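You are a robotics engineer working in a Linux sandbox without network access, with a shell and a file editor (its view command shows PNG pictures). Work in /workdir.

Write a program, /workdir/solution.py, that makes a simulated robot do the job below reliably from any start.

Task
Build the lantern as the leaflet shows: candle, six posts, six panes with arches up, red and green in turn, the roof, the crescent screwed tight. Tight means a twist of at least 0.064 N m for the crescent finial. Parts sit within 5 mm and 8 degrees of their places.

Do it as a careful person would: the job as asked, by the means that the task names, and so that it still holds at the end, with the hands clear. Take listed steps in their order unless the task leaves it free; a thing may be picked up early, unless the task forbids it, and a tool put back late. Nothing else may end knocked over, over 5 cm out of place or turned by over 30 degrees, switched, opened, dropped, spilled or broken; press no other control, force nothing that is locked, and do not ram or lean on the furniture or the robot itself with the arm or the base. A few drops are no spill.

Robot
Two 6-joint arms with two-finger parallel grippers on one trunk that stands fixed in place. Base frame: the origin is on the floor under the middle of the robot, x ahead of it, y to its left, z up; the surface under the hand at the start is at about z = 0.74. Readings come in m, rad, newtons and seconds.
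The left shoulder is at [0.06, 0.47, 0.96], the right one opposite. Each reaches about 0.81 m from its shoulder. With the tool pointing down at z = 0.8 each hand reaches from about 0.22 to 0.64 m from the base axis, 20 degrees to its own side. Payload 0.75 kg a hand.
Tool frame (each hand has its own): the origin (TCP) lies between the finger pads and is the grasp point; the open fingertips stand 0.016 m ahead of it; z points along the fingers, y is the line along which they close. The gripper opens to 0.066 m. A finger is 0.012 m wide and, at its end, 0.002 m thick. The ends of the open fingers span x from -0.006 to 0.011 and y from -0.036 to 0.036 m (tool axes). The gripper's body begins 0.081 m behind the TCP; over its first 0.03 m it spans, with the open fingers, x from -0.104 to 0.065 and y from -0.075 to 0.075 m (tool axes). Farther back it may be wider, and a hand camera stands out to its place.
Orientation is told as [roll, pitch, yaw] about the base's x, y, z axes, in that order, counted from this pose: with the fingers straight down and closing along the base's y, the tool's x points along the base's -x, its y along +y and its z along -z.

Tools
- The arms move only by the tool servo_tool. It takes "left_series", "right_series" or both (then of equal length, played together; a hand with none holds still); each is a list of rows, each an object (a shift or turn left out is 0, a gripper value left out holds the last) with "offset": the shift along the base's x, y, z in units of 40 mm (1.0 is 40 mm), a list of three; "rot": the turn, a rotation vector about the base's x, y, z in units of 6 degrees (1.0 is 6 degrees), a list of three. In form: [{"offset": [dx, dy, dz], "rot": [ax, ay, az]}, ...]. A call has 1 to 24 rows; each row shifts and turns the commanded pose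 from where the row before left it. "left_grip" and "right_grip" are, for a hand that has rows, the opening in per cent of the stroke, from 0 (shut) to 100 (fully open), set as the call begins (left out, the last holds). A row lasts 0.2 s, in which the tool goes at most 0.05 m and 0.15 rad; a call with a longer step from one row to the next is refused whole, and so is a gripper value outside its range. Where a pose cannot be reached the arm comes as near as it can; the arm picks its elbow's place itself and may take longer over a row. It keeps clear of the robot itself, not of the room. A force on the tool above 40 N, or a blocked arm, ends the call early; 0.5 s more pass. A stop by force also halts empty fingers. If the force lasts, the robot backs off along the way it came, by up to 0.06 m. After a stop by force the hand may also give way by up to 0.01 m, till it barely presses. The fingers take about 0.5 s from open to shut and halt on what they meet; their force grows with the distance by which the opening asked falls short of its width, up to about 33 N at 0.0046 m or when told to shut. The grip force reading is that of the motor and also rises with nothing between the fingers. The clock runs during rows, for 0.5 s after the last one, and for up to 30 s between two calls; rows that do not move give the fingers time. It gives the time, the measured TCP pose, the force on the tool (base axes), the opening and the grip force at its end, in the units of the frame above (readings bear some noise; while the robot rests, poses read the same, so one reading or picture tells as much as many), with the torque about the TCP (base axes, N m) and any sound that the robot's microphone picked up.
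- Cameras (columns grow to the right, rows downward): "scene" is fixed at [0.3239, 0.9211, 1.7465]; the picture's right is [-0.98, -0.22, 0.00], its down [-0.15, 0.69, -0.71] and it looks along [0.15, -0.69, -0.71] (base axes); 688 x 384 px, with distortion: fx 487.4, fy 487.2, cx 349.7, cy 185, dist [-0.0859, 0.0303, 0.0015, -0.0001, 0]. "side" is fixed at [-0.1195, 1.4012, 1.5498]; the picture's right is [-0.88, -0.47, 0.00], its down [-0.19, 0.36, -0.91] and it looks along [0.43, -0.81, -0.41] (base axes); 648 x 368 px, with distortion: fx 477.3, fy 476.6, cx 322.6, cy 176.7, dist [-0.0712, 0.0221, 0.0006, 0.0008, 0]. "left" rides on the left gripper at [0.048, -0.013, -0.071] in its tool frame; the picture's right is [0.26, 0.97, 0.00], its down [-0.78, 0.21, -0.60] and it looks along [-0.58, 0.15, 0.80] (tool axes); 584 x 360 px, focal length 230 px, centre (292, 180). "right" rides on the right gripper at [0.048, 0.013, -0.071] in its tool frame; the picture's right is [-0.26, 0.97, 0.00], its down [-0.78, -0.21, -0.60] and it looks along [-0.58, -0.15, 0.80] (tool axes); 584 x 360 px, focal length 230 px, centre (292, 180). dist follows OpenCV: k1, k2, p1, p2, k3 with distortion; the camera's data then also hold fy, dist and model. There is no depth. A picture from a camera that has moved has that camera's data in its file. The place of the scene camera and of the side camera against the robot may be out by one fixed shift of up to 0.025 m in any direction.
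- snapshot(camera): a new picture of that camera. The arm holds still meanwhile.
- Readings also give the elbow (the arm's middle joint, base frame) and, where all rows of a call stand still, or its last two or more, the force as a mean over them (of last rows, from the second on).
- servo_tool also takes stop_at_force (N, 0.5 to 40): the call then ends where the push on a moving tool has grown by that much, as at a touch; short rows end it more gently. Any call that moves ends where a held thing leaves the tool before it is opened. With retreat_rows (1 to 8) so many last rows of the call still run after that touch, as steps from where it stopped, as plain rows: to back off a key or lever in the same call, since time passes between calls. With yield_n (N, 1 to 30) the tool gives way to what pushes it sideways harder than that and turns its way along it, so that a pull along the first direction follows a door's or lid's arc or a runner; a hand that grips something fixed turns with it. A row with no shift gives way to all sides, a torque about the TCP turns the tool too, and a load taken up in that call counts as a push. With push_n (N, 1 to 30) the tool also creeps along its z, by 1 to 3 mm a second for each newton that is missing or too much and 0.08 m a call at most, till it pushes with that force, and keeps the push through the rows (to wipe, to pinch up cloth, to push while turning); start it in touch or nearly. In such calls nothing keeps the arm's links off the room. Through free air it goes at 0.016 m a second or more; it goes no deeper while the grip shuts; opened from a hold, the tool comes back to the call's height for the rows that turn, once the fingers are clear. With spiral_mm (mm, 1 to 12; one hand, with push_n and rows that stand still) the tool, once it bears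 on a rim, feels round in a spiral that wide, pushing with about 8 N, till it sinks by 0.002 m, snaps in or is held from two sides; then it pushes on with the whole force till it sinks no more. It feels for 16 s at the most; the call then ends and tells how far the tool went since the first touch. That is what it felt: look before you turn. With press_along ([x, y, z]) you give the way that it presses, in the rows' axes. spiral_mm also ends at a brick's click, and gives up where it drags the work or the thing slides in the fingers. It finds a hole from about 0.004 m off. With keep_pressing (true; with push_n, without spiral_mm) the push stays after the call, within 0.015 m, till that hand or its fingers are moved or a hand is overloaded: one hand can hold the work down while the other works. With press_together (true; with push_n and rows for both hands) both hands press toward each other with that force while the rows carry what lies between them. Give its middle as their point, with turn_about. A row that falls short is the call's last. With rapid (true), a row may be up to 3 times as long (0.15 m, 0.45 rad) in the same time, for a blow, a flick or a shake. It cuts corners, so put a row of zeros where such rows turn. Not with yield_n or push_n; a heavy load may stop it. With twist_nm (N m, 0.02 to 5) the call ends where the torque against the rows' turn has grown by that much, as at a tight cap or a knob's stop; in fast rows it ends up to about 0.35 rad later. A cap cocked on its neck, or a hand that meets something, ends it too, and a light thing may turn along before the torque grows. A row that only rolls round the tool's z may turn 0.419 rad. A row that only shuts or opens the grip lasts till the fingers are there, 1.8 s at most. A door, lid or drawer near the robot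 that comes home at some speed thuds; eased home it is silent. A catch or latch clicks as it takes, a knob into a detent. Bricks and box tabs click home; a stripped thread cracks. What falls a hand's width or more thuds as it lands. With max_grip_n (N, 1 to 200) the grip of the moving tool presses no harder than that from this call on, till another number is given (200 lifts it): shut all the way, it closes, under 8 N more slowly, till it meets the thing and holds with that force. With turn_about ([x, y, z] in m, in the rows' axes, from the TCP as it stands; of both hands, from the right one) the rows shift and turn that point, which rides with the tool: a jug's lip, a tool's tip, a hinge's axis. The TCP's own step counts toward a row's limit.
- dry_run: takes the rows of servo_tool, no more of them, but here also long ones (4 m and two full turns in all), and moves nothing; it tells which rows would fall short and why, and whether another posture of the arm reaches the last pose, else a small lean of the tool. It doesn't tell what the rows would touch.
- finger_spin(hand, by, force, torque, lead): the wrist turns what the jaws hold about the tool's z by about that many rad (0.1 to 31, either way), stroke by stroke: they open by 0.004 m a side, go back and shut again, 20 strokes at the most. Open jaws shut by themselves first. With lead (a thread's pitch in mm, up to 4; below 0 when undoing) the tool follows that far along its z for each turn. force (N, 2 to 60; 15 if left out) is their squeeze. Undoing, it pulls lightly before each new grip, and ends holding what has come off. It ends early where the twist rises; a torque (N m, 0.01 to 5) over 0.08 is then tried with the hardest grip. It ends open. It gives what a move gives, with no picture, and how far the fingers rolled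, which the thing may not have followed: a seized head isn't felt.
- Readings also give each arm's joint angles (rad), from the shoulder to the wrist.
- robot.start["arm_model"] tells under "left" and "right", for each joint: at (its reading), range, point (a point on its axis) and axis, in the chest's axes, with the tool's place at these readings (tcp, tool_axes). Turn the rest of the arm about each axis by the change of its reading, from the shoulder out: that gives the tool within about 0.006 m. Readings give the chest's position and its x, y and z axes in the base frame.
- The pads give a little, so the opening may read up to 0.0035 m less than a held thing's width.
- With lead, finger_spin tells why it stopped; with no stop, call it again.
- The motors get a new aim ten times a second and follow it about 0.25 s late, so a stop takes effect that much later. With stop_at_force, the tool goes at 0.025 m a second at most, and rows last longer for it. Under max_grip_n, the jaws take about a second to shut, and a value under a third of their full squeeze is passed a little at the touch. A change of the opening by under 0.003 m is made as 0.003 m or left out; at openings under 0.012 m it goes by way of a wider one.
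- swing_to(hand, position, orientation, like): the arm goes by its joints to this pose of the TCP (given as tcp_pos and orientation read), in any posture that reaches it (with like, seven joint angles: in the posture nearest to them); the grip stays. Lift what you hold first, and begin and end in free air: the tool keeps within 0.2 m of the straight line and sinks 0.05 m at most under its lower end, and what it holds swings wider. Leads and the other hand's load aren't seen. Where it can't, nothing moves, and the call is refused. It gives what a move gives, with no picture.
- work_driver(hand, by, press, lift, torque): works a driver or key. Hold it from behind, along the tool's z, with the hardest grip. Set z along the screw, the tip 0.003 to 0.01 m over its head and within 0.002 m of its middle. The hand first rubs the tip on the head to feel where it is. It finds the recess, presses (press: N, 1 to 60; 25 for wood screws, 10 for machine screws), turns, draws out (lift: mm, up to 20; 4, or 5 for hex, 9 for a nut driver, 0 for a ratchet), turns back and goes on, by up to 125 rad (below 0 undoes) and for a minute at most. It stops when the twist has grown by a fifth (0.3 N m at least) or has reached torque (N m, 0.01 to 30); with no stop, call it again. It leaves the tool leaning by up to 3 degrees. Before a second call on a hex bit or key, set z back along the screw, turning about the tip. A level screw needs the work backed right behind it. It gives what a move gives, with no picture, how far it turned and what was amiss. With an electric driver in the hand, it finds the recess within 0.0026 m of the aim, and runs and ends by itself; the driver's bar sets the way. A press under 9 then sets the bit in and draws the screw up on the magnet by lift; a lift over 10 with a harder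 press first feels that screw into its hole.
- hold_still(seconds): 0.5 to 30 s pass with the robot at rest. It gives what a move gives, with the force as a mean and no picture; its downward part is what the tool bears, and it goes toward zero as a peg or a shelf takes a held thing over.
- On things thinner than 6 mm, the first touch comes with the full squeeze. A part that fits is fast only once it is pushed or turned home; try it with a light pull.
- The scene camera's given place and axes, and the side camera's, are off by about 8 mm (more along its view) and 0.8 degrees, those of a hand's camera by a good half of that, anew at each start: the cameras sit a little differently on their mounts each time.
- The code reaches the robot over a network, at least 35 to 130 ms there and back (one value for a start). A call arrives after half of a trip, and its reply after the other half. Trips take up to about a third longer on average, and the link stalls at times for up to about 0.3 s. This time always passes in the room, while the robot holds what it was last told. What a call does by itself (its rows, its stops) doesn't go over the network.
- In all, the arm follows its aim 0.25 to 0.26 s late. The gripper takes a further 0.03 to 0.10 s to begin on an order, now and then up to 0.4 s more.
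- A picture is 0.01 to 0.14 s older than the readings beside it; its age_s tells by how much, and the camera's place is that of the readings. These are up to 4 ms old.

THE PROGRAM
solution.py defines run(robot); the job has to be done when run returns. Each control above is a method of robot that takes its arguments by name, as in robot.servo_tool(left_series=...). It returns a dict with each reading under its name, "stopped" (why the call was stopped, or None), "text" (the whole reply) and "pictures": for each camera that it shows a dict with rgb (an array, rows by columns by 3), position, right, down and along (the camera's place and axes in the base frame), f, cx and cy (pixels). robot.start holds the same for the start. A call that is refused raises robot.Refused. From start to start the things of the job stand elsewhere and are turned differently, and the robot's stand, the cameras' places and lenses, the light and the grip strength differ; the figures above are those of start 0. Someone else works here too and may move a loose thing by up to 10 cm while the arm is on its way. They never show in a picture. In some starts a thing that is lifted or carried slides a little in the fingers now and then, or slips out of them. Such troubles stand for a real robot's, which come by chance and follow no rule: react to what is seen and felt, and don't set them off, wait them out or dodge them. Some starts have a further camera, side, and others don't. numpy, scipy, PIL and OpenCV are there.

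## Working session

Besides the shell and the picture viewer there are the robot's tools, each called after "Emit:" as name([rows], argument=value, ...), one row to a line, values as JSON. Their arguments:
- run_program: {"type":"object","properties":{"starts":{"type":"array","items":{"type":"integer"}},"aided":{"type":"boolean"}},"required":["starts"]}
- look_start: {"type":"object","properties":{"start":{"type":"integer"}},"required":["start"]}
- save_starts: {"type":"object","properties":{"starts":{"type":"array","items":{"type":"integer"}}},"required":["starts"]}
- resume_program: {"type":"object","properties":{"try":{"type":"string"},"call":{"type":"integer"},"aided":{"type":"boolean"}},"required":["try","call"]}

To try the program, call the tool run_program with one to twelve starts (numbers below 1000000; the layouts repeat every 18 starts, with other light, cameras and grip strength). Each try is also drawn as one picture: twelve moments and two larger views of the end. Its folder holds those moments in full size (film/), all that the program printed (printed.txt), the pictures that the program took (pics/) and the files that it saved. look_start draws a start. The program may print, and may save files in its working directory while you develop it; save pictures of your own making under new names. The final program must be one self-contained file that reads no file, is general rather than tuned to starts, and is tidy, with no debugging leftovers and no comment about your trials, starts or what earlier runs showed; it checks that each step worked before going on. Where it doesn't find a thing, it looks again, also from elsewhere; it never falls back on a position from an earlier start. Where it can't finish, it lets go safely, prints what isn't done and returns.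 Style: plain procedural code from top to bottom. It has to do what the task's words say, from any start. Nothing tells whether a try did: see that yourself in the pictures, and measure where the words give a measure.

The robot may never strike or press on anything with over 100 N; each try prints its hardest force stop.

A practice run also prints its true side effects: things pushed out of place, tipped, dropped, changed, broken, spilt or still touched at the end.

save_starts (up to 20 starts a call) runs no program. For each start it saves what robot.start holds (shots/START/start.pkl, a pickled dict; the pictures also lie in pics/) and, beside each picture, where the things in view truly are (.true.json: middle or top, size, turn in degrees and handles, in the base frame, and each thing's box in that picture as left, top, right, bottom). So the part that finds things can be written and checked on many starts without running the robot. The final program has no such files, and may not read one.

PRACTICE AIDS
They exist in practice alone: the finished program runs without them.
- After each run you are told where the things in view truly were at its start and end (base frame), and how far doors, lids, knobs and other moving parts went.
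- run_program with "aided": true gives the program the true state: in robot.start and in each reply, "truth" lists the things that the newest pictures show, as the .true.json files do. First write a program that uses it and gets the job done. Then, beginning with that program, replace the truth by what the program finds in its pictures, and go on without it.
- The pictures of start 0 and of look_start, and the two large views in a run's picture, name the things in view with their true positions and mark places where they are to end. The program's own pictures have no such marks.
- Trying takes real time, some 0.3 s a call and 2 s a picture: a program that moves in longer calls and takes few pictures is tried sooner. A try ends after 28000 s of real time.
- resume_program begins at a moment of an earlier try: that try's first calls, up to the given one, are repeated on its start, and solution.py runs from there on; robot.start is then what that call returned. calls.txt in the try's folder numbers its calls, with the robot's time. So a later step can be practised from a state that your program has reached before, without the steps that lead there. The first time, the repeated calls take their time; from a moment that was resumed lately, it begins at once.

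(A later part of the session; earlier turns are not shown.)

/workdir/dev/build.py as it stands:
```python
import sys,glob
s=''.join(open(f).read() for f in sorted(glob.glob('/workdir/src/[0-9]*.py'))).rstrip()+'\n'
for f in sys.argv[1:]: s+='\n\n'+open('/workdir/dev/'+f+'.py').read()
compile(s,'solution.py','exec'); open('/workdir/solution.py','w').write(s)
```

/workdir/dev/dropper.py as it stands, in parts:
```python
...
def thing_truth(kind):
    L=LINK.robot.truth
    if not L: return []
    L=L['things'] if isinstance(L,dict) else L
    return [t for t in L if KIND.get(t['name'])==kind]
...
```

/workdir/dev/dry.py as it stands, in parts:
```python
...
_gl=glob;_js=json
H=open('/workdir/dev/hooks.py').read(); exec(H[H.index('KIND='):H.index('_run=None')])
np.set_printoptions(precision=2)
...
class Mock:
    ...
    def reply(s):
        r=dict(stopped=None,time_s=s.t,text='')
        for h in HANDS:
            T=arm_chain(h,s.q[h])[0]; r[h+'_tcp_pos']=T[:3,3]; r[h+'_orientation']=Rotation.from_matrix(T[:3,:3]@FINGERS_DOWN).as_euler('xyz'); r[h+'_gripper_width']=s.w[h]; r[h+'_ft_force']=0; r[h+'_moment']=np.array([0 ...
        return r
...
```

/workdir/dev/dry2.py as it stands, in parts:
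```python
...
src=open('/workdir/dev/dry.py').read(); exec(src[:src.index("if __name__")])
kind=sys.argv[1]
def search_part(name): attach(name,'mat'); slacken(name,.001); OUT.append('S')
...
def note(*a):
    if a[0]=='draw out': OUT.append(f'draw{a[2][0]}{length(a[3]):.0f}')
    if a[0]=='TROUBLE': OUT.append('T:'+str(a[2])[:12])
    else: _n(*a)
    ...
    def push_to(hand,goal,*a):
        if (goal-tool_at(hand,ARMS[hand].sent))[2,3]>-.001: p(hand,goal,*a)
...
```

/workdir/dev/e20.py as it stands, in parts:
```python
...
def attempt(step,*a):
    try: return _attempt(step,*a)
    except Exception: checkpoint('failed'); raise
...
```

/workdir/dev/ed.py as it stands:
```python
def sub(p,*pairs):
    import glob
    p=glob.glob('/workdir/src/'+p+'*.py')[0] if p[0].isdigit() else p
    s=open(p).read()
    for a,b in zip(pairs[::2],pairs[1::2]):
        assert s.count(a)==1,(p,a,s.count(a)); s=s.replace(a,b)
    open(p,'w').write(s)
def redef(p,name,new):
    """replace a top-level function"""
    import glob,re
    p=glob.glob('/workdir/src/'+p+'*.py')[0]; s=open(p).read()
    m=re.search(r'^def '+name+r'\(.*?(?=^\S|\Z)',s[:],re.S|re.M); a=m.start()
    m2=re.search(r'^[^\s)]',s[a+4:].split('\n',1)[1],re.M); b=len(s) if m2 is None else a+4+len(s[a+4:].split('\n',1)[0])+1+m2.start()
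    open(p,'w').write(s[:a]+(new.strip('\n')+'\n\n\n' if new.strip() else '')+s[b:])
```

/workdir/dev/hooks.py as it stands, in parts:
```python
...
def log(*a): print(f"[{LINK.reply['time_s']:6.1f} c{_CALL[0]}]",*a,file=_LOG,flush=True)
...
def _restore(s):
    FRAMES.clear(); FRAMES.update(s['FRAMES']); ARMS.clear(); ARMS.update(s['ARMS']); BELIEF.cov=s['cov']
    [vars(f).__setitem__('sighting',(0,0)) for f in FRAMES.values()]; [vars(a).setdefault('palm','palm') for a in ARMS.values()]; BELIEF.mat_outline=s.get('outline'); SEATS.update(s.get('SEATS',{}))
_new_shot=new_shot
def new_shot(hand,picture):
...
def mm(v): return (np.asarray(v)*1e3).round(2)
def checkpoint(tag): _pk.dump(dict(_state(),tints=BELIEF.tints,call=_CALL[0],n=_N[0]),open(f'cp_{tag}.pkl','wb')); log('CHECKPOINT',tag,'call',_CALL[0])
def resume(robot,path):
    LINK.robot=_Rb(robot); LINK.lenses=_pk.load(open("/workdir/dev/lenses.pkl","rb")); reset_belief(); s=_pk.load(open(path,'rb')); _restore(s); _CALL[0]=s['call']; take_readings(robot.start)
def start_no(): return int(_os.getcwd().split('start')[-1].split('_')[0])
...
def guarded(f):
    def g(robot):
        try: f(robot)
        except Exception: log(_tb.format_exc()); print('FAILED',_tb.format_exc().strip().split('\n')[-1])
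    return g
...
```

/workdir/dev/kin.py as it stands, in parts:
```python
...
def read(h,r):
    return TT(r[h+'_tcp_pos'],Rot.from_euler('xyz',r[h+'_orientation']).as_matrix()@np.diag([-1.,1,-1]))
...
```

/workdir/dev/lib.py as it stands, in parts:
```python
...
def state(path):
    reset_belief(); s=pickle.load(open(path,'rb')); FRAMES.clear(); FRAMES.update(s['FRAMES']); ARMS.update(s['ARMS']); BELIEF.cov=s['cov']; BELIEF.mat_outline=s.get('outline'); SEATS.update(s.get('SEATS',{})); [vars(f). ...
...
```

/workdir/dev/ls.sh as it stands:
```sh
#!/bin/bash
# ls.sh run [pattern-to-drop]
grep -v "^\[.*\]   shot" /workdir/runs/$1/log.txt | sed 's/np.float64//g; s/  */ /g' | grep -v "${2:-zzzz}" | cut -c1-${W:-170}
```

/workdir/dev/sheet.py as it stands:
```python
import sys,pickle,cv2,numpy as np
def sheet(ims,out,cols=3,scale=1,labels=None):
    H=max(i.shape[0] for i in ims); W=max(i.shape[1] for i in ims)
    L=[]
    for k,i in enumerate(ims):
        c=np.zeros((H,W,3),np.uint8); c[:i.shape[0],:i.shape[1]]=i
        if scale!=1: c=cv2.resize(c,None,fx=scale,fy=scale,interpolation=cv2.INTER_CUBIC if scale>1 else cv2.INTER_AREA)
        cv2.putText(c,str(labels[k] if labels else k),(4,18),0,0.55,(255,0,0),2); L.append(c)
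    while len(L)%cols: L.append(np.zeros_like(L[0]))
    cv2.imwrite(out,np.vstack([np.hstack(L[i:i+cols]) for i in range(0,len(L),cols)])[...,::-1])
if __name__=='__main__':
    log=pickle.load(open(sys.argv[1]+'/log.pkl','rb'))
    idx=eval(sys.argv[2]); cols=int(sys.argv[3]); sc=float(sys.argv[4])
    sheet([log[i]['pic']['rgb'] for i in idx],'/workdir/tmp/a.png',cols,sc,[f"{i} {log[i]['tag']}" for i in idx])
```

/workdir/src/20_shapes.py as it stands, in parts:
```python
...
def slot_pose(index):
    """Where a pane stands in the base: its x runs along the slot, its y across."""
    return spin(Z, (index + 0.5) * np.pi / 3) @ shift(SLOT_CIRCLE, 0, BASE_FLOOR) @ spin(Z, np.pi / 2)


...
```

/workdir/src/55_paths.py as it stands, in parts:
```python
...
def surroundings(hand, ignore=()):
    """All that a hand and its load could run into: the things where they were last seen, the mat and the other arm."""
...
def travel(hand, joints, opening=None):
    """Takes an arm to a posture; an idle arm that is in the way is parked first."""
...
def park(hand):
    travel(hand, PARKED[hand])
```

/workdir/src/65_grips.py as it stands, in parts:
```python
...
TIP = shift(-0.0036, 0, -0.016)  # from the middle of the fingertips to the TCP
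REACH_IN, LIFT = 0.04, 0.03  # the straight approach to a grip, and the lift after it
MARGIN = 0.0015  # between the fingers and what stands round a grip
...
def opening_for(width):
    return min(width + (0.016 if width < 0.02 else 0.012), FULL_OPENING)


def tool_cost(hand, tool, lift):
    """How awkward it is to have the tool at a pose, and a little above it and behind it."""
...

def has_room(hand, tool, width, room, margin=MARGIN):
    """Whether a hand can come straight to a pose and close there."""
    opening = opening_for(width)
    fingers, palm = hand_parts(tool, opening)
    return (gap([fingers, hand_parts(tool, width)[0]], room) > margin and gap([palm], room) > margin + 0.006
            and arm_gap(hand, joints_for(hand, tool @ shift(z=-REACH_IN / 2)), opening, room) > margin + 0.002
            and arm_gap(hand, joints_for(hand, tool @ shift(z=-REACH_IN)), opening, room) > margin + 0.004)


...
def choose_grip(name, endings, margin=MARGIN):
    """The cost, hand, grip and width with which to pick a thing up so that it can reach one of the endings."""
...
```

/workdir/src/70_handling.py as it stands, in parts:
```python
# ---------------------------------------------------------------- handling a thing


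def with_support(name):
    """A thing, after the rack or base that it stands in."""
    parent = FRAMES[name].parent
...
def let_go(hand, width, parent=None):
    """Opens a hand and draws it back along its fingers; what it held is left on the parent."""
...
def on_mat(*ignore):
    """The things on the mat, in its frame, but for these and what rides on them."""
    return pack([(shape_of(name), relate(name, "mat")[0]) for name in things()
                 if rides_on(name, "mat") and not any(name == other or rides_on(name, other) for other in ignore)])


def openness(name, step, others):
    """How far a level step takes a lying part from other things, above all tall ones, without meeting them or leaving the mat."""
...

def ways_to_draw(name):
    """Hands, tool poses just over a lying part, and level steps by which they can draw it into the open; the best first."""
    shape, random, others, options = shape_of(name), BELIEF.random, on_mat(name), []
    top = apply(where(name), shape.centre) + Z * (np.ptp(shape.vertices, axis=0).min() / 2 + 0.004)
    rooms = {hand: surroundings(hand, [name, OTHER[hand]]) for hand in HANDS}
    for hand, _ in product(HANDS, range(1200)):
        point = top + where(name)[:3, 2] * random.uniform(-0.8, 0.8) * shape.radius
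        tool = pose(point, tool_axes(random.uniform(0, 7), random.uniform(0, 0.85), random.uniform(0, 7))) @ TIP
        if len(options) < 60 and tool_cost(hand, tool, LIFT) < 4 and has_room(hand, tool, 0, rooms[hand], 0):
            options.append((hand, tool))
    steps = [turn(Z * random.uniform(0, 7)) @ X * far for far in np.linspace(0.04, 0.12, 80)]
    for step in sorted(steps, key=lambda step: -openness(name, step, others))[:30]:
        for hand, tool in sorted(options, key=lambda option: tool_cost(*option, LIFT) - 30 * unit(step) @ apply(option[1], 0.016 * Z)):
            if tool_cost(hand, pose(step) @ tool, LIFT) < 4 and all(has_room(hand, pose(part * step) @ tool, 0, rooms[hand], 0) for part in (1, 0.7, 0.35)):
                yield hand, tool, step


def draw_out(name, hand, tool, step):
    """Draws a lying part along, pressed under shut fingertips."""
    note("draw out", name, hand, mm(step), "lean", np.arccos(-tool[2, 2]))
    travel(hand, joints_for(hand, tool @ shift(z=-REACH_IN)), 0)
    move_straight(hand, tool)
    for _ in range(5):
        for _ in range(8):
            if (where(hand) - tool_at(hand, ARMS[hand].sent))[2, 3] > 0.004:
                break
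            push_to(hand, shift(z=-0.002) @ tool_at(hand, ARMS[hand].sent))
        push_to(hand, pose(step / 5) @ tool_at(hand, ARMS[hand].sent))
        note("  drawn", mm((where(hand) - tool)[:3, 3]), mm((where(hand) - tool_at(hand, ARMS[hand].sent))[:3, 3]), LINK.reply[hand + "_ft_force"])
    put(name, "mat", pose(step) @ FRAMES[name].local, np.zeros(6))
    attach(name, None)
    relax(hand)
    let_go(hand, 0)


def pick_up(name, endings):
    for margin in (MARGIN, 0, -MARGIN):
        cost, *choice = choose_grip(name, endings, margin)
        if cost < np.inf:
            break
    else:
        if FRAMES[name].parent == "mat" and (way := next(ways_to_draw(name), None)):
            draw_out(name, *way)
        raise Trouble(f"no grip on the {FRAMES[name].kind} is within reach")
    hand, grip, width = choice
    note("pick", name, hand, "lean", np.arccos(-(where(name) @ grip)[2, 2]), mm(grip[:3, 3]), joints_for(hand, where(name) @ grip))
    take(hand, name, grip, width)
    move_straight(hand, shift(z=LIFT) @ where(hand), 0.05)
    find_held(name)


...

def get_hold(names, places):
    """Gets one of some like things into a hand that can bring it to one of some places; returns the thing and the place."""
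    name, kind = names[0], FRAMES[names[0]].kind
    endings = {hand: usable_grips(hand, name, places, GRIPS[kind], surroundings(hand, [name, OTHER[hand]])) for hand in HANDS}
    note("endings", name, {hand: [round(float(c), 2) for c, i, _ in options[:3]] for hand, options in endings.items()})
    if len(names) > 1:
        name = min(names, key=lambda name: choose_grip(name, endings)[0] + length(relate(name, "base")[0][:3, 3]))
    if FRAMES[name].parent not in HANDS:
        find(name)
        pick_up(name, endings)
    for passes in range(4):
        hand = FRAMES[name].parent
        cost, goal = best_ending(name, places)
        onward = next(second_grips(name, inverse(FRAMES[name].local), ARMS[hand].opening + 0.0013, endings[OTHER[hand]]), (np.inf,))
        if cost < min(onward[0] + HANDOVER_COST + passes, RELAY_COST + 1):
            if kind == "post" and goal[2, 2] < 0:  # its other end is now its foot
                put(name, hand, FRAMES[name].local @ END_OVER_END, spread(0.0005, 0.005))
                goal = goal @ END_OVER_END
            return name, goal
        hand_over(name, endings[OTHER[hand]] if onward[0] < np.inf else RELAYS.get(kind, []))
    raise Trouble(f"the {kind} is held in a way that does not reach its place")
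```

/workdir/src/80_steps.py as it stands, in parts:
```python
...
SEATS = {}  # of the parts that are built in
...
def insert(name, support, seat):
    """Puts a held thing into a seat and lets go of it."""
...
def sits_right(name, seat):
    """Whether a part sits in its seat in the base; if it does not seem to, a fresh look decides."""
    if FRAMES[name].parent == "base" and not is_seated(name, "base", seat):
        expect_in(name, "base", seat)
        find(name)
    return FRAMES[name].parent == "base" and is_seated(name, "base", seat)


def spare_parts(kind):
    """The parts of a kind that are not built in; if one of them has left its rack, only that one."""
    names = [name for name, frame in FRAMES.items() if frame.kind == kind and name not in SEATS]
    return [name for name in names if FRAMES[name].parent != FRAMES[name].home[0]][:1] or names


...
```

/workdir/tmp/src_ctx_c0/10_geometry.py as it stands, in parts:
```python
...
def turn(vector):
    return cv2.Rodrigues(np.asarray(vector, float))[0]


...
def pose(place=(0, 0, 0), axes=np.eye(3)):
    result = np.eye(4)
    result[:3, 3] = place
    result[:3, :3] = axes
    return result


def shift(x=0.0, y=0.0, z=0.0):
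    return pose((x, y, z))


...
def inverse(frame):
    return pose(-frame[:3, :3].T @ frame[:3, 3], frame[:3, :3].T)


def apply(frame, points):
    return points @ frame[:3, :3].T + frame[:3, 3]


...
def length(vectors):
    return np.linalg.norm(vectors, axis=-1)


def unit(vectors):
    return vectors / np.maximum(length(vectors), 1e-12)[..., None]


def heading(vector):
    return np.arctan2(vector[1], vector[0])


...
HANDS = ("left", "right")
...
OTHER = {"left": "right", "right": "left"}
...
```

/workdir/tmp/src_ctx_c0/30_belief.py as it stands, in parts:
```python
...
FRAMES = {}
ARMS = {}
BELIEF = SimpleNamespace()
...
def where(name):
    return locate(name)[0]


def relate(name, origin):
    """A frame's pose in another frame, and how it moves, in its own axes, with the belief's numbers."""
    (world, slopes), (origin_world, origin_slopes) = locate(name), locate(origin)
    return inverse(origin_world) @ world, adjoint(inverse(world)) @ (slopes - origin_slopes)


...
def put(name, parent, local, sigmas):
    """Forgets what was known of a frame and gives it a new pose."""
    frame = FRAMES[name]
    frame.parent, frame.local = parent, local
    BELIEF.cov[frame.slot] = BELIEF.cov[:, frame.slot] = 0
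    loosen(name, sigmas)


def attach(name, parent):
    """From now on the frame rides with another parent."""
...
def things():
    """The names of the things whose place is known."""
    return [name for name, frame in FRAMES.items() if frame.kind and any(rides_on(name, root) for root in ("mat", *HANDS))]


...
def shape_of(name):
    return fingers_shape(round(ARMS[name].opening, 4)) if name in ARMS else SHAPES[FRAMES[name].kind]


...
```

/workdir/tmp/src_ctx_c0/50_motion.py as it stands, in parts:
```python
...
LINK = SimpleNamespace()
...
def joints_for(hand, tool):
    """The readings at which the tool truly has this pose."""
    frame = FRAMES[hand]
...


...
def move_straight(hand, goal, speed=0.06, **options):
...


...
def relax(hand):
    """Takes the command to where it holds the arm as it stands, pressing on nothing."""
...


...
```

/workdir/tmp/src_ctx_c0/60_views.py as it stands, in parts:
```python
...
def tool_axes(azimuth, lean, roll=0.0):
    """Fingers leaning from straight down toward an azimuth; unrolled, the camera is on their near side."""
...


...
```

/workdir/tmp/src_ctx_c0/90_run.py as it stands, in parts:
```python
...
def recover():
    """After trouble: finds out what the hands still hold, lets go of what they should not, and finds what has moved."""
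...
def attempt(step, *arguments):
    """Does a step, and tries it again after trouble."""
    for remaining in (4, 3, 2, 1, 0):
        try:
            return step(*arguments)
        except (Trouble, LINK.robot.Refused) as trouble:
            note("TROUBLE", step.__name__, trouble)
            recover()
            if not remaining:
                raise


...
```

```bash
cd /workdir; cat > /tmp/e.py <<'EOF'
exec(open('/workdir/dev/ed.py').read())
redef('80','spare_parts','''def spare_parts(kind):
    """The parts of a kind that are not built in, first those that have left their rack; if one is held, only that one."""
    names = sorted((name for name, frame in FRAMES.items() if frame.kind == kind and name not in SEATS), key=is_at_home)
    return [name for name in names if FRAMES[name].parent in HANDS] or names
''')
sub('70','''def get_hold(names, places):''','''def is_at_home(name):
    return FRAMES[name].parent == FRAMES[name].home[0]


def get_hold(names, places):''','''        name = min(names, key=lambda name: choose_grip(name, endings)[0] + length(relate(name, "base")[0][:3, 3]))
''','''        name = min(names, key=lambda name: (choose_grip(name, endings)[0] if FRAMES[name].parent else np.inf)
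                   + length(relate(name, "base")[0][:3, 3]) + 10 * is_at_home(name))
''')
sub('90','for remaining in (4, 3, 2, 1, 0):','for remaining in range(6, -1, -1):')
s=open('/workdir/dev/hooks.py').read().replace("SEATS.update(s.get('SEATS',{}))\n","SEATS.update(s.get('SEATS',{})); BELIEF.tints=s.get('tints',{})\n"); open('/workdir/dev/hooks.py','w').write(s)
EOF
python3 /tmp/e.py; cat > dev/e21.py <<'EOF'
def run(robot):
    resume(robot,f'/workdir/runs/042_start{start_no()}/cp_failed.pkl')
    for h in HANDS: ARMS[h].sent=ARMS[h].joints
    name=[n for n in FRAMES if n.startswith('pane') and FRAMES[n].parent in('mat',*HANDS) and 'rack' not in n]
    if name:
        name=name[0]; seat=slot_pose(max(range(6),key=lambda i:min(length((slot_pose(i)-x)[:3,3]) for n,x in SEATS.items() if n!='candle')))
        attempt(lambda: insert(name,'base',inverse(where('base'))@get_hold([name],[where('base')@seat])[1])); log('RIGHT',sits_right(name,seat))
    else: attempt(start_thread)
    for h in HANDS: park(h)
_search_part=search_part
def search_part(name):
    checkpoint(f'search{_N[0]}')
    try: _search_part(name)
    finally:
        L=thing_truth(FRAMES[name].kind); c=apply(where(name),shape_of(name).centre)
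        if L: t=min(L,key=lambda t:length(c-t['centre'])); log('TRUE',name,mm(t['centre']),t['tilt'],t['yaw'])
run=guarded(run)
EOF
python3 dev/build.py hooks dropper e21; grep -h "CHECKPOINT failed" runs/042_start23[3456]/log.txt
```

```text
[1435.1 c1044] CHECKPOINT failed call 1044
[ 728.0 c513] CHECKPOINT failed call 513
[ 590.9 c380] CHECKPOINT failed call 380
[ 693.8 c425] CHECKPOINT failed call 425
[ 744.1 c489] CHECKPOINT failed call 489
```

Emit:
resume_program(try="042_start234", call=513, aided=true)

```text
start 234: the program ran to its end; ended at 1392 s after 328 calls; force stops 0; side effects: none; picture: runs/043_start234/film.png
truly, at the start (base frame, m): lantern base middle [0.56, 0.064, 0.768], turned -80.0 degrees; battery candle middle [0.387, 0.159, 0.785], turned -122.0 degrees; brass post middle [0.406, 0.338, 0.817], turned -91.0 degrees; red pane middle [0.435, -0.15, 0.816], turned -91.0 degrees; brass post middle [0.405, 0.278, 0.817], turned -91.0 degrees; green pane middle [0.51, -0.15, 0.816], turned -91.0 degrees; brass post middle [0.405, 0.218, 0.817], turned -91.0 degrees; red pane middle [0.585, -0.151, 0.816], turned -91.0 degrees; brass post middle [0.466, 0.338, 0.817], turned -91.0 degrees; green pane middle [0.434, -0.235, 0.816], turned -91.0 degrees; brass post middle [0.465, 0.278, 0.817], turned -91.0 degrees; red pane middle [0.509, -0.235, 0.816], turned -91.0 degrees; brass post middle [0.465, 0.218, 0.817], turned -91.0 degrees; green pane middle [0.584, -0.236, 0.816], turned -91.0 degrees; lantern roof middle [0.611, 0.302, 0.796], turned 69.0 degrees; crescent finial middle [0.411, -0.042, 0.761], turned -140.0 degrees
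truly, at the end (base frame, m): lantern base middle [0.429, 0.085, 0.768], turned -67.0 degrees; battery candle middle [0.429, 0.085, 0.797], turned 157.0 degrees; brass post middle [0.361, 0.093, 0.821], turned -145.0 degrees; red pane middle [0.437, -0.15, 0.816], turned -91.0 degrees; brass post middle [0.388, 0.031, 0.821], turned -96.0 degrees; green pane middle [0.512, -0.151, 0.816], turned -91.0 degrees; brass post middle [0.496, 0.077, 0.821], turned -127.0 degrees; red pane middle [0.421, 0.027, 0.82], turned -6.0 degrees; brass post middle [0.402, 0.147, 0.821], turned -96.0 degrees; green pane middle [0.436, -0.235, 0.816], turned -91.0 degrees; brass post middle [0.469, 0.139, 0.821], turned -95.0 degrees; red pane middle [0.483, 0.108, 0.82], turned -66.0 degrees; brass post middle [0.455, 0.022, 0.821], turned -126.0 degrees; green pane middle [0.436, 0.146, 0.82], turned -7.0 degrees; lantern roof middle [0.61, 0.302, 0.796], turned 69.0 degrees; crescent finial middle [0.392, -0.102, 0.762], turned -130.0 degrees
```

Emit:
resume_program(try="042_start236", call=489, aided=true)

```text
start 236: the program ran to its end; ended at 1546 s after 310 calls; force stops 0; side effects: none; picture: runs/044_start236/film.png
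truly, at the start (base frame, m): lantern base middle [0.546, 0.086, 0.768], turned -87.0 degrees; battery candle middle [0.328, 0.202, 0.785], turned 64.0 degrees; brass post middle [0.311, 0.401, 0.817], turned -92.0 degrees; red pane middle [0.326, -0.087, 0.816], turned -92.0 degrees; brass post middle [0.309, 0.341, 0.817], turned -92.0 degrees; green pane middle [0.401, -0.09, 0.816], turned -92.0 degrees; brass post middle [0.306, 0.281, 0.817], turned -92.0 degrees; red pane middle [0.476, -0.093, 0.816], turned -92.0 degrees; brass post middle [0.371, 0.399, 0.817], turned -92.0 degrees; green pane middle [0.323, -0.172, 0.816], turned -92.0 degrees; brass post middle [0.369, 0.339, 0.817], turned -92.0 degrees; red pane middle [0.397, -0.175, 0.816], turned -92.0 degrees; brass post middle [0.366, 0.279, 0.817], turned -92.0 degrees; green pane middle [0.472, -0.178, 0.816], turned -92.0 degrees; lantern roof middle [0.505, 0.394, 0.796], turned 70.0 degrees; crescent finial middle [0.577, -0.133, 0.761], turned -154.0 degrees
truly, at the end (base frame, m): lantern base middle [0.343, 0.054, 0.768], turned -78.0 degrees; battery candle middle [0.343, 0.053, 0.797], turned -174.0 degrees; brass post middle [0.328, 0.12, 0.821], turned -138.0 degrees; red pane middle [0.4, 0.066, 0.82], turned -78.0 degrees; brass post middle [0.393, 0.099, 0.821], turned -106.0 degrees; green pane middle [0.402, -0.09, 0.816], turned -93.0 degrees; brass post middle [0.407, 0.032, 0.821], turned -107.0 degrees; red pane middle [0.477, -0.093, 0.816], turned -93.0 degrees; brass post middle [0.278, 0.075, 0.821], turned -116.0 degrees; green pane middle [0.323, -0.171, 0.816], turned -93.0 degrees; brass post middle [0.292, 0.008, 0.821], turned -106.0 degrees; red pane middle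 [0.398, -0.174, 0.816], turned -93.0 degrees; brass post middle [0.357, -0.013, 0.821], turned -107.0 degrees; green pane middle [0.443, -0.009, 0.76], turned -66.0 degrees; lantern roof middle [0.48, 0.345, 0.796], turned 68.0 degrees; crescent finial middle [0.576, -0.133, 0.761], turned -154.0 degrees
FAILED <run_path>.Trouble: no grip on the green pane is within reach
```

```bash
cd /workdir; for r in $(ls runs | tail -2); do echo == $r; W=140 dev/ls.sh $r "fallen\|feel\|endings\|CHECKP" | head -48; done
```

```text
== 043_start234
[ 728.0 c514] draw out pane 5 right [-39.42 -21.84 0. ] lean 0.46
[ 742.4 c522] drawn [-4.19 -2.39 -5.87] [3.36 1.56 3.56] [9.6, 12.3, -4.0]
[ 744.5 c524] drawn [-13.03 -5.5 -6.9 ] [2.4 2.82 4.54] [7.6, 9.3, -4.0]
[ 745.6 c525] drawn [-21.29 -10.58 -10.16] [2.03 2.11 1.27] [9.4, 12.0, -5.4]
[ 748.7 c528] drawn [-28.65 -13.26 -10.78] [2.52 3.82 4.66] [6.8, 11.2, -3.1]
[ 749.8 c529] drawn [-37.82 -19.03 -14.15] [1.23 2.41 1.29] [7.3, 10.6, -5.1]
[ 753.9 c532] TROUBLE <lambda> no grip on the red pane is within reach
[ 804.3 c552] found pane 5 [468.48 -25.32 760.96] [-0.99 0.08 0.15]
[ 804.3 c552] TRUE pane 5 [466. -27. 761.] 82 -95.0
[ 826.8 c558] draw out pane 5 right [-36.15 -34.73 0. ] lean 0.55
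[ 842.2 c567] drawn [-6.34 -2.59 -7.15] [1.44 4.68 5.41] [9.1, 12.4, -3.7]
[ 843.4 c568] drawn [-14.37 -9.75 -6.45] [0.63 4.46 6.11] [8.2, 12.2, -2.7]
[ 844.5 c569] drawn [-21.1 -16.52 -6.24] [1.13 4.63 6.32] [7.6, 12.3, -2.8]
[ 845.7 c570] drawn [-30.2 -24.2 -9.26] [-0.74 3.9 3.3 ] [6.1, 11.1, -3.6]
[ 847.8 c572] drawn [-37.89 -32.88 -13.9 ] [-1.19 2.12 0.66] [5.2, 10.5, -5.8]
[ 851.5 c575] TROUBLE <lambda> no grip on the red pane is within reach
[ 898.0 c594] found pane 5 [455.12 -26.83 758.42] [-1. 0.08 0. ]
[ 898.0 c594] TRUE pane 5 [452. -28. 759.] 90 -95.0
[ 918.3 c600] draw out pane 5 right [-44.62 -15.03 0. ] lean 0.38
[ 935.6 c607] drawn [-4.02 -0.14 0.24] [4.95 2.89 6.28] [9.7, 11.5, -3.0]
[ 936.7 c608] drawn [-12.52 -3.48 0.85] [5.37 2.56 6.89] [7.5, 8.2, -2.6]
[ 937.9 c609] drawn [-21.48 -5.95 0.54] [5.34 3.1 6.58] [9.1, 10.4, -1.5]
[ 939.0 c610] drawn [-32.17 -8.6 -1.27] [3.57 3.45 4.77] [8.1, 10.6, -3.3]
[ 940.2 c611] drawn [-42.52 -13.48 -6.12] [ 2.15 1.58 -0.08] [8.3, 10.2, -4.4]
[ 944.3 c614] TROUBLE <lambda> no grip on the red pane is within reach
[ 984.7 c633] found pane 5 [449.8 -27.92 758.13] [-0.99 0.17 0.01]
[ 984.7 c633] TRUE pane 5 [447. -29. 759.] 90 -100.0
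[1003.9 c639] draw out pane 5 right [-16.18 -36.58 0. ] lean 0.42
[1015.3 c645] drawn [-2.71 -4.43 -1.08] [0.51 2.88 4.97] [7.8, 12.9, -2.9]
[1016.4 c646] drawn [ -5.58 -10.38 -0.82] [0.88 4.24 5.23] [6.7, 12.7, -2.5]
[1017.6 c647] drawn [ -9.33 -17.85 0.34] [0.37 4.09 6.39] [7.2, 13.8, -1.7]
[1018.7 c648] drawn [-13.06 -24.43 0.69] [-0.13 4.83 6.74] [5.9, 13.2, -2.5]
[1019.9 c649] drawn [-15.31 -30.58 0.96] [0.86 6. 7. ] [5.7, 10.8, -3.1]
[1023.5 c652] TROUBLE <lambda> no grip on the red pane is within reach
[1073.6 c674] found pane 5 [441.73 -37.22 757.26] [-0.99 0.13 0. ]
[1073.6 c674] TRUE pane 5 [439. -38. 758.] 90 -98.0
[1095.9 c680] draw out pane 5 right [ -4.76 -43.79 0. ] lean 0.3
[1113.3 c688] drawn [-0.8 -4.08 -2.45] [0.57 4.81 5.86] [8.4, 14.4, -1.8]
[1114.4 c689] drawn [ -2.02 -12.55 -1.87] [0.3 5.1 6.44] [7.8, 13.8, -1.6]
[1115.6 c690] drawn [ -3.02 -20.93 -0.99] [0.25 5.48 7.31] [7.3, 14.5, -1.3]
[1116.7 c691] drawn [ -4. -29.1 -0.62] [0.23 6.07 7.69] [6.5, 13.9, -2.5]
[1117.9 c692] drawn [ -5.21 -37.78 -0.35] [-0.02 6.14 7.96] [7.1, 12.9, -1.8]
[1121.7 c695] TROUBLE <lambda> no grip on the red pane is within reach
[1164.3 c714] found pane 5 [436.92 -62.05 757.26] [-0.99 0.13 0. ]
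[1164.3 c714] TRUE pane 5 [434. -64. 758.] 90 -97.0
[1182.1 c719] draw out pane 5 right [-10.61 -59.31 0. ] lean 0.23
[1196.6 c726] drawn [-1.81 -7.43 -1.61] [0.06 4.68 6.37] [8.7, 14.4, -2.1]
[1198.0 c727] drawn [ -4.42 -18. -0.73] [-0.42 5.98 7.25] [7.9, 14.3, -1.6]
== 044_start236
[ 744.9 c490] draw out pane 2 left [39.66 5.23 0. ] lean 0.83
[ 758.4 c496] drawn [ 7.44 -2.78 -2.08] [-0.97 -3.78 3.65] [-14.7, 7.4, 7.9]
[ 760.6 c498] drawn [16.02 -1.83 -3.08] [-0.32 -3.88 4.65] [-15.0, 8.3, 8.9]
[ 761.9 c499] drawn [24.26 0.59 -6.4 ] [-0.01 -2.5 1.34] [-14.8, 8.3, 6.8]
[ 765.0 c502] drawn [32.6 -0.14 -6.27] [ 0.41 -4.28 5.46] [-16.0, 7.7, 8.2]
[ 766.2 c503] drawn [40.5 0.13 -6.39] [ 0.37 -5.06 5.34] [-16.0, 7.3, 9.6]
[ 769.9 c506] TROUBLE <lambda> no grip on the green pane is within reach
[ 814.5 c525] found pane 2 [442.76 -9.63 759.04] [ 0.95 0.3 -0.05]
[ 814.5 c525] TRUE pane 2 [440. -12. 760.] 93 -71.0
[ 876.3 c547] found pane 2 [443.3 -10.55 759.97] [ 0.95 0.31 -0.07]
[ 876.3 c547] TRUE pane 2 [440. -12. 760.] 93 -71.0
[ 904.9 c554] draw out pane 2 left [62.01 60.42 0. ] lean 0.79
[ 915.5 c559] drawn [10.39 9.67 -0.25] [-2.01 -2.42 3.75] [-15.1, 8.1, 7.0]
[ 918.1 c561] drawn [23.52 22.74 -3.53] [-1.28 -1.43 2.46] [-14.3, 7.9, 5.5]
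[ 920.4 c563] drawn [37.32 34.37 -3.27] [ 0.11 -1.88 4.73] [-15.7, 7.7, 5.7]
[ 921.8 c564] drawn [49.39 47.91 -3.27] [-0.22 -0.43 4.73] [-8.3, 4.6, 5.6]
[ 923.2 c565] drawn [60.79 58.18 -3.27] [-1.22 -2.25 4.72] [-17.4, 7.7, 6.7]
[ 926.9 c568] TROUBLE <lambda> no grip on the green pane is within reach
[ 975.1 c588] found pane 2 [445.93 -10.55 762.23] [ 0.94 0.34 -0.02]
[ 975.1 c588] TRUE pane 2 [442. -11. 760.] 93 -70.0
[ 997.8 c594] TROUBLE <lambda> no grip on the green pane is within reach
[1003.0 c598] draw out pane 2 left [-16.97 40.65 0. ] lean 0.66
[1019.9 c605] drawn [-2.36 7.13 -2.76] [ 0.9 -0.85 5.15] [16.6, -11.5, -5.9]
[1021.0 c606] drawn [-5.19 14.95 -2.79] [ 1.47 -1.15 5.12] [16.1, -10.5, -4.9]
[1022.2 c607] drawn [-8.11 22.32 -2.88] [ 1.94 -1.91 5.03] [15.3, -10.8, -5.1]
[1023.4 c608] drawn [-11.92 31.7 -6.01] [ 1.52 -0.67 1.89] [15.7, -10.7, -6.4]
[1026.5 c611] drawn [-15.15 38.19 -7.67] [ 1.48 -2.51 4.24] [14.8, -9.5, -5.9]
[1030.1 c614] TROUBLE <lambda> no grip on the green pane is within reach
[1074.6 c633] found pane 2 [445.47 -9.1 762. ] [ 0.93 0.37 -0.05]
[1074.6 c633] TRUE pane 2 [442. -10. 760.] 93 -68.0
[1103.1 c640] draw out pane 2 left [66.76 50.23 0. ] lean 0.64
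[1126.6 c649] drawn [12.12 6.41 -5.66] [-1.3 -3.43 2.28] [-16.4, 9.4, 5.8]
[1129.9 c652] drawn [22.17 13.4 -5.74] [-4.48 -6.58 6.38] [-13.5, 5.2, 8.0]
[1131.3 c653] drawn [35.09 22.71 -5.79] [-4.91 -7.32 6.32] [-17.9, 8.0, 9.4]
[1132.7 c654] drawn [48.39 31.8 -5.55] [-4.96 -8.28 6.57] [-18.4, 7.1, 8.3]
[1134.1 c655] drawn [62.44 42.08 -5.35] [-4.27 -8.05 6.77] [-20.4, 7.5, 8.8]
[1137.8 c658] TROUBLE <lambda> no grip on the green pane is within reach
[1243.2 c694] found pane 2 [445.7 -9.74 761.24] [ 0.92 0.38 -0.01]
[1243.2 c694] TRUE pane 2 [443. -10. 760.] 93 -68.0
[1270.6 c699] draw out pane 2 left [-29.02 76.18 0. ] lean 0.83
[1287.6 c706] drawn [-5.38 13.49 -1.66] [ 0.43 -1.69 4.27] [17.2, -10.4, -5.5]
[1289.0 c707] drawn [-11.74 29.22 -4.25] [-0.13 -1.19 1.69] [16.3, -7.9, -6.9]
[1293.3 c711] drawn [-16.96 42.52 -7.35] [ 0.63 -2.82 4.45] [14.5, -8.1, -5.7]
[1294.7 c712] drawn [-20.49 56.88 -7.25] [ 2.9 -3.69 4.56] [13.8, -7.5, -5.8]
[1296.1 c713] drawn [-26.56 74.11 -7.15] [ 2.63 -1.7 4.65] [13.4, -6.2, -6.1]
[1299.9 c716] TROUBLE <lambda> no grip on the green pane is within reach
[1354.2 c737] found pane 2 [445.87 -8.12 761.13] [ 0.91 0.4 -0.03]
[1354.2 c737] TRUE pane 2 [443. -8. 760.] 93 -66.0
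```

```bash
cd /workdir; cat > /tmp/e.py <<'EOF'
s=open('/workdir/src/70_handling.py').read()
a,b=s.index('def ways_to_draw'),s.index('def pick_up')
s=s[:a]+'''def ways_to_push(name):
    """Hands, tool poses just behind a lying part, and level steps by which they can push it into the open; the best first."""
    shape, random, others = shape_of(name), BELIEF.random, on_mat(name)
    points, middle = apply(where(name), shape.cloud), apply(where(name), shape.centre)
    steps = [turn(Z * (heading(where(name)[:3, 2]) + index * np.pi / 2 + random.uniform(-0.4, 0.4))) @ X * far
             for index, far in enumerate(np.linspace(0.03, 0.11, 80))]
    for step, hand in product(sorted(steps, key=lambda step: -openness(name, step, others))[:40], HANDS):
        on_line = points[np.abs(np.cross(points - middle, unit(step))[:, 2]) < 0.008]
        rim = on_line[np.argmin(on_line @ unit(step) + on_line[:, 2])]
        start = middle + unit(step) * ((rim - middle) @ unit(step) - BEHIND)
        start[2] = max(rim[2], where("mat")[2, 3]) + 0.001
        before, after = surroundings(hand, [OTHER[hand]]), surroundings(hand, [name, OTHER[hand]])
        for lean in np.linspace(0, 0.9, 150):
            tool = pose(start, tool_axes(random.uniform(0, 7), lean, random.uniform(0, 7))) @ TIP
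            tool = shift(z=0.0052 * abs(tool[2, 0])) @ tool
            stroke = [pose(part * (step + BEHIND * unit(step))) @ tool for part in (1, 0.7, 0.35)]
            if (max(tool_cost(hand, end, LIFT) for end in (tool, stroke[0])) < 4 and has_room(hand, tool, 0, before, 0, 0)
                    and all(has_room(hand, on_way, 0, after, 0, 0) for on_way in stroke)):
                yield hand, tool, step


def push_out(name, hand, tool, step):
    """Pushes a lying part along with shut fingertips that glide on the mat."""
    note("push out", name, hand, mm(step), "lean", np.arccos(-tool[2, 2]))
    travel(hand, joints_for(hand, tool @ shift(z=-REACH_IN)), 0)
    move_straight(hand, shift(z=0.003) @ tool)
    push_to(hand, shift(z=-0.005) @ tool)
    note("  down", mm((where(hand) - tool)[:3, 3]), LINK.reply[hand + "_ft_force"])
    push_to(hand, pose(step + BEHIND * unit(step) - 0.005 * Z) @ tool)
    note("  pushed", mm((where(hand) - tool)[:3, 3]), LINK.reply[hand + "_ft_force"])
    put(name, "mat", pose(step) @ FRAMES[name].local, np.zeros(6))
    attach(name, None)
    relax(hand)
    let_go(hand, 0)


'''+s[b:]
s=s.replace("next(ways_to_draw(name), None)","next(ways_to_push(name), None)").replace("draw_out(name, *way)","push_out(name, *way)")
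s=s.replace("""# ---------------------------------------------------------------- handling a thing

""","""# ---------------------------------------------------------------- handling a thing

BEHIND = 0.011  # how far behind a part the fingertips come down to push it

""")
open('/workdir/src/70_handling.py','w').write(s)
exec(open('/workdir/dev/ed.py').read())
sub('65','''def has_room(hand, tool, width, room, margin=MARGIN):
    """Whether a hand can come straight to a pose and close there."""
    opening = opening_for(width)
''','''def has_room(hand, tool, width, room, margin=MARGIN):
    """Whether a hand can come straight to a pose and close there to a width; for none, it comes shut."""
    opening = width and opening_for(width)
''')
sub('70','has_room(hand, tool, 0, before, 0, 0)','has_room(hand, tool, 0, before, 0)','has_room(hand, on_way, 0, after, 0, 0)','has_room(hand, on_way, 0, after, 0)')
s=open('/workdir/dev/dry2.py').read().replace("draw_out","push_out").replace("'draw out'","'push out'")
open('/workdir/dev/dry2.py','w').write(s)
EOF
python3 /tmp/e.py; (timeout 550 python3 dev/dry2.py pane 234 236 0 2 3 7 15 18 19 20 > /tmp/a.txt 2>&1 &  (python3 dev/dry2.py post 4 7 19; timeout 550 python3 dev/dry2.py crescent 0 6 8 11 ) > /tmp/b.txt 2>&1; wait); cat /tmp/a.txt /tmp/b.txt | sed 's/T:no grip on t/T/g' | cut -c1-200
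```

```text
4 cpu 3 at [470.5 -22.5] yaw 173 gap 14.0 paR0.6 e0.8
4 cpu 3 at [443.1  -9.6] yaw 19 gap 9.5 paR0.2 e1.1
0 cpu 5 at [536.  -10.8] yaw 180 gap 1.7 paR1.0 > e1.4
2 cpu 5 at [486.1  58.2] yaw -64 gap 12.2 paR0.4 e1.1
3 cpu 5 at [ 286.4 -186.7] yaw -109 gap 8.1 paR0.2 e1.3
7 cpu 5 at [ 268.  -221.6] yaw -98 gap 8.0 paR1.0 > e1.7
15 cpu 3 at [416.5 -77.4] yaw 143 gap 3.1 paR0.4 e1.1
18 cpu 5 at [558.7  -7. ] yaw 120 gap 7.0 paR1.0 > e1.4
19 cpu 6 at [451.2   4.8] yaw -162 gap 0.1 paR1.0 > e1.5
20 cpu 6 at [ 267.5 -139. ] yaw 92 gap 11.7 paR0.4 e1.1
4 cpu 5 at [484.2 289.2] yaw -61 gap 0.0 poL0.2 e1.3
7 cpu 5 at [298.7 127.5] yaw -11 gap 1.7 poL0.0 e1.3
19 cpu 4 at [426.1 465.5] yaw 10 gap 8.0 poL0.0 e1.5
0 cpu 61 at [420.8  -5.6] yaw 0 gap 0.6 T T T drawr89 T S drawr86 T S drawr33 T S drawr36 T S FAILED no grip on the crescent is within reach
6 cpu 41 at [528.1  68.3] yaw 0 gap 19.0 T T drawl41 T S drawl40 T S drawr37 T S T T FAILED no grip on the crescent is within reach
8 cpu 36 at [428.  -64.4] yaw 0 gap 5.4 drawr106 T S drawr37 T S drawr45 T S T drawl31 T S drawr34 T S drawl32 T S FAILED no grip on the crescent is within reach
11 cpu 38 at [465.7  89.6] yaw -31 gap 13.0 drawl91 T S drawl39 T S drawl32 T S drawl30 T S drawl32 T S drawl30 T S drawl43 T S FAILED no grip on the crescent is within reach
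```

```bash
cd /workdir; sed -i 's/^kind=sys.argv\[1\]/kind=sys.argv[1]\n_sp=spare_parts\ndef spare_parts(k): return _sp(k)[:1]/' dev/dry2.py; (timeout 550 python3 dev/dry2.py pane 234 236 0 2 3 7 > /tmp/a.txt 2>&1 &  (python3 dev/dry2.py post 4 7 19; timeout 550 python3 dev/dry2.py pane 15 18 19 20 ) > /tmp/b.txt 2>&1; wait); cat /tmp/a.txt /tmp/b.txt | sed 's/T:no grip on t/T/g' | cut -c1-200; python3 dev/build.py hooks dropper e21
```

```text
4 cpu 48 at [470.5 -22.5] yaw 173 gap 14.0 T T drawr40 T S T T T T FAILED no grip on the red pane is within reach
4 cpu 65 at [443.1  -9.6] yaw 19 gap 9.5 T T T T T T T FAILED no grip on the green pane is within reach
0 cpu 35 at [536.  -10.8] yaw 180 gap 1.7 T T T T T T T FAILED no grip on the green pane is within reach
2 cpu 7 at [486.1  58.2] yaw -64 gap 12.2 drawl47 T S paL0.4 > e1.1
3 cpu 18 at [ 286.4 -186.7] yaw -109 gap 8.1 T drawr36 T S paR0.0 > e1.2
7 cpu 66 at [ 268.  -221.6] yaw -98 gap 8.0 drawr36 T S T T T T T T FAILED no grip on the green pane is within reach
4 cpu 91 at [484.2 289.2] yaw -61 gap 0.0 T T T drawl32 T S T T T FAILED no grip on the post is within reach
7 cpu 14 at [298.7 127.5] yaw -11 gap 1.7 drawl34 T S poL0.7 e1.4
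19 cpu 11 at [426.1 465.5] yaw 10 gap 8.0 drawl51 T S poL0.0 > > e1.5
15 cpu 70 at [416.5 -77.4] yaw 143 gap 3.1 T T T T T T T FAILED no grip on the green pane is within reach
18 cpu 31 at [558.7  -7. ] yaw 120 gap 7.0 T T T T T T T FAILED no grip on the green pane is within reach
19 cpu 64 at [451.2   4.8] yaw -162 gap 0.1 T T T T T T T FAILED no grip on the green pane is within reach
20 cpu 76 at [ 267.5 -139. ] yaw 92 gap 11.7 drawr38 T S T T T T T T FAILED no grip on the green pane is within reach
```

```bash
cd /workdir; cat > dev/top.py <<'EOF'
exec(open('/workdir/dev/lib.py').read())
def top(n=620):
    im=np.full((n,n,3),255,np.uint8); k=n/.6; P=lambda p:np.c_[(0.3-p[:,1])*k,(0.75-p[:,0])*k].astype(np.int32)
    cv2.polylines(im,[P(apply(where('mat'),np.c_[BELIEF.mat_outline,np.zeros(4)]))],1,(200,150,0))
    for nme in things():
        for _,v in shape_of(nme).solids:
            w=apply(where(nme),v); cv2.polylines(im,[cv2.convexHull(P(w))],1,(0,0,255) if w[:,2].max()>.84 else (0,140,0) if FRAMES[nme].parent=='mat' and 'pane ' in nme and 'rack' not in nme else (90,90,90))
    return im
if __name__=='__main__':
    ims=[]
    for p in sys.argv[1:]: state(p); ims.append(top())
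    cv2.imwrite('/tmp/s.png',np.hstack(ims))
EOF
python3 dev/top.py runs/042_start234/cp_failed.pkl runs/042_start236/cp_failed.pkl
```

```text
(no output)
```

View /tmp/s.png

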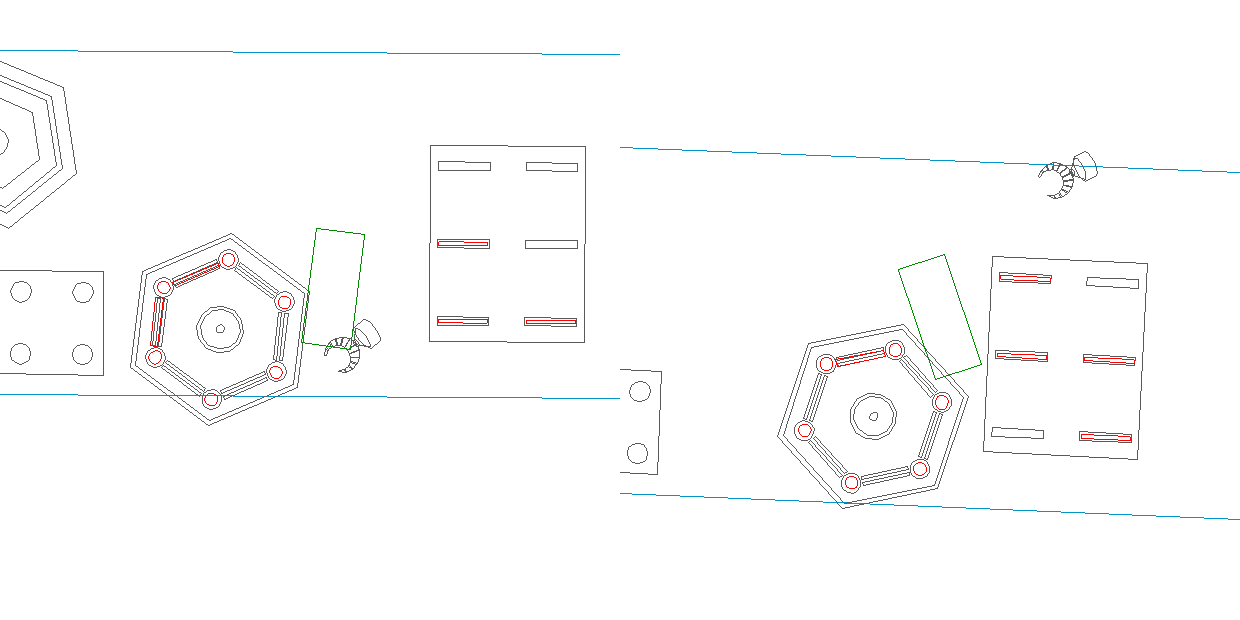

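```bash
cd /workdir; cp src/70_handling.py tmp/70_push.py; cat > /tmp/e.py <<'EOF'
s=open('/workdir/src/70_handling.py').read()
a,b=s.index('def ways_to_push'),s.index('def pick_up')
s=s[:a]+'''def ways_to_draw(name):
    """Hands, tool poses just over a lying part, and level steps by which they can draw it into the open; the best first."""
    shape, random, others, options = shape_of(name), BELIEF.random, on_mat(name), []
    top = apply(where(name), shape.centre) + Z * (np.ptp(shape.vertices, axis=0).min() / 2 + 0.004)
    rooms = {hand: surroundings(hand, [name, OTHER[hand]]) for hand in HANDS}
    for lean, hand in product(np.linspace(0, 0.85, 1200), HANDS):
        point = top + where(name)[:3, 2] * random.uniform(-0.7, 0.7) * shape.radius
        tool = pose(point, tool_axes(random.uniform(0, 7), lean, random.uniform(0, 7))) @ TIP
        if len(options) < 60 and tool_cost(hand, tool, LIFT) < 4 and has_room(hand, tool, 0, rooms[hand], 0):
            options.append((hand, tool))
    steps = [turn(Z * random.uniform(0, 7)) @ X * far for far in np.linspace(0.04, 0.12, 80)]
    for step in sorted(steps, key=lambda step: -openness(name, step, others))[:30]:
        for hand, tool in sorted(options, key=lambda option: tool_cost(*option, LIFT) - 30 * unit(step) @ apply(option[1], 0.016 * Z)):
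            if tool_cost(hand, pose(step) @ tool, LIFT) < 4 and all(has_room(hand, pose(part * step) @ tool, 0, rooms[hand], 0) for part in (1, 0.7, 0.35)):
                yield hand, tool, step


def draw_out(name, hand, tool, step):
    """Draws a lying part along, pressed under shut fingertips."""
    note("draw out", name, hand, mm(step), "lean", np.arccos(-tool[2, 2]))
    travel(hand, joints_for(hand, tool @ shift(z=-REACH_IN)), 0)
    move_straight(hand, tool)
    note("  over", mm((where(hand) - tool)[:3, 3]), LINK.reply[hand + "_ft_force"])
    for part in (0, 0.33, 0.66, 1):
        push_to(hand, pose(part * step - PRESS * Z) @ tool)
        note("  drawn", mm((where(hand) - tool)[:3, 3]), LINK.reply[hand + "_ft_force"])
    put(name, "mat", pose(step) @ FRAMES[name].local, np.zeros(6))
    attach(name, None)
    relax(hand)
    let_go(hand, 0)


'''+s[b:]
s=s.replace("next(ways_to_push(name), None)","next(ways_to_draw(name), None)").replace("push_out(name, *way)","draw_out(name, *way)")
s=s.replace("BEHIND = 0.011  # how far behind a part the fingertips come down to push it","PRESS = 0.026  # a command this far down makes the fingertips bear on a part firmly enough to draw it")
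open('/workdir/src/70_handling.py','w').write(s)
s=open('/workdir/dev/dry2.py').read().replace("push_out","draw_out").replace("'push out'","'draw out'")
open('/workdir/dev/dry2.py','w').write(s)
s=open('/workdir/dev/e21.py').read().replace("        attempt(lambda: insert(","        attempt3(lambda: insert(").replace("def run(","""def attempt3(f):
    for i in range(3):
        try: return f()
        except Trouble as e: log('TROUBLE',e); recover()
def run(""")
open('/workdir/dev/e21.py','w').write(s)
EOF
python3 /tmp/e.py; python3 dev/build.py hooks dropper e21
```

```text
(no output)
```

Emit:
resume_program(try="042_start236", call=489, aided=true)

```text
start 236: the program ran to its end; ended at 1028 s after 106 calls; force stops 0; side effects: none; picture: runs/045_start236/film.png
truly, at the start (base frame, m): lantern base middle [0.546, 0.086, 0.768], turned -87.0 degrees; battery candle middle [0.328, 0.202, 0.785], turned 64.0 degrees; brass post middle [0.311, 0.401, 0.817], turned -92.0 degrees; red pane middle [0.326, -0.087, 0.816], turned -92.0 degrees; brass post middle [0.309, 0.341, 0.817], turned -92.0 degrees; green pane middle [0.401, -0.09, 0.816], turned -92.0 degrees; brass post middle [0.306, 0.281, 0.817], turned -92.0 degrees; red pane middle [0.476, -0.093, 0.816], turned -92.0 degrees; brass post middle [0.371, 0.399, 0.817], turned -92.0 degrees; green pane middle [0.323, -0.172, 0.816], turned -92.0 degrees; brass post middle [0.369, 0.339, 0.817], turned -92.0 degrees; red pane middle [0.397, -0.175, 0.816], turned -92.0 degrees; brass post middle [0.366, 0.279, 0.817], turned -92.0 degrees; green pane middle [0.472, -0.178, 0.816], turned -92.0 degrees; lantern roof middle [0.505, 0.394, 0.796], turned 70.0 degrees;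 crescent finial middle [0.577, -0.133, 0.761], turned -154.0 degrees
truly, at the end (base frame, m): lantern base middle [0.343, 0.054, 0.768], turned -78.0 degrees; battery candle middle [0.343, 0.053, 0.797], turned -174.0 degrees; brass post middle [0.328, 0.12, 0.821], turned -138.0 degrees; red pane middle [0.4, 0.066, 0.82], turned -78.0 degrees; brass post middle [0.393, 0.099, 0.821], turned -106.0 degrees; green pane middle [0.402, -0.09, 0.816], turned -93.0 degrees; brass post middle [0.407, 0.032, 0.821], turned -107.0 degrees; red pane middle [0.477, -0.093, 0.816], turned -93.0 degrees; brass post middle [0.278, 0.075, 0.821], turned -116.0 degrees; green pane middle [0.323, -0.171, 0.816], turned -93.0 degrees; brass post middle [0.292, 0.008, 0.821], turned -106.0 degrees; red pane middle [0.398, -0.174, 0.816], turned -93.0 degrees; brass post middle [0.357, -0.013, 0.821], turned -107.0 degrees; green pane middle [0.443, -0.004, 0.753], turned 128.0 degrees; lantern roof middle [0.48, 0.345, 0.796], turned 68.0 degrees; crescent finial middle [0.576, -0.133, 0.761], turned -154.0 degrees
```

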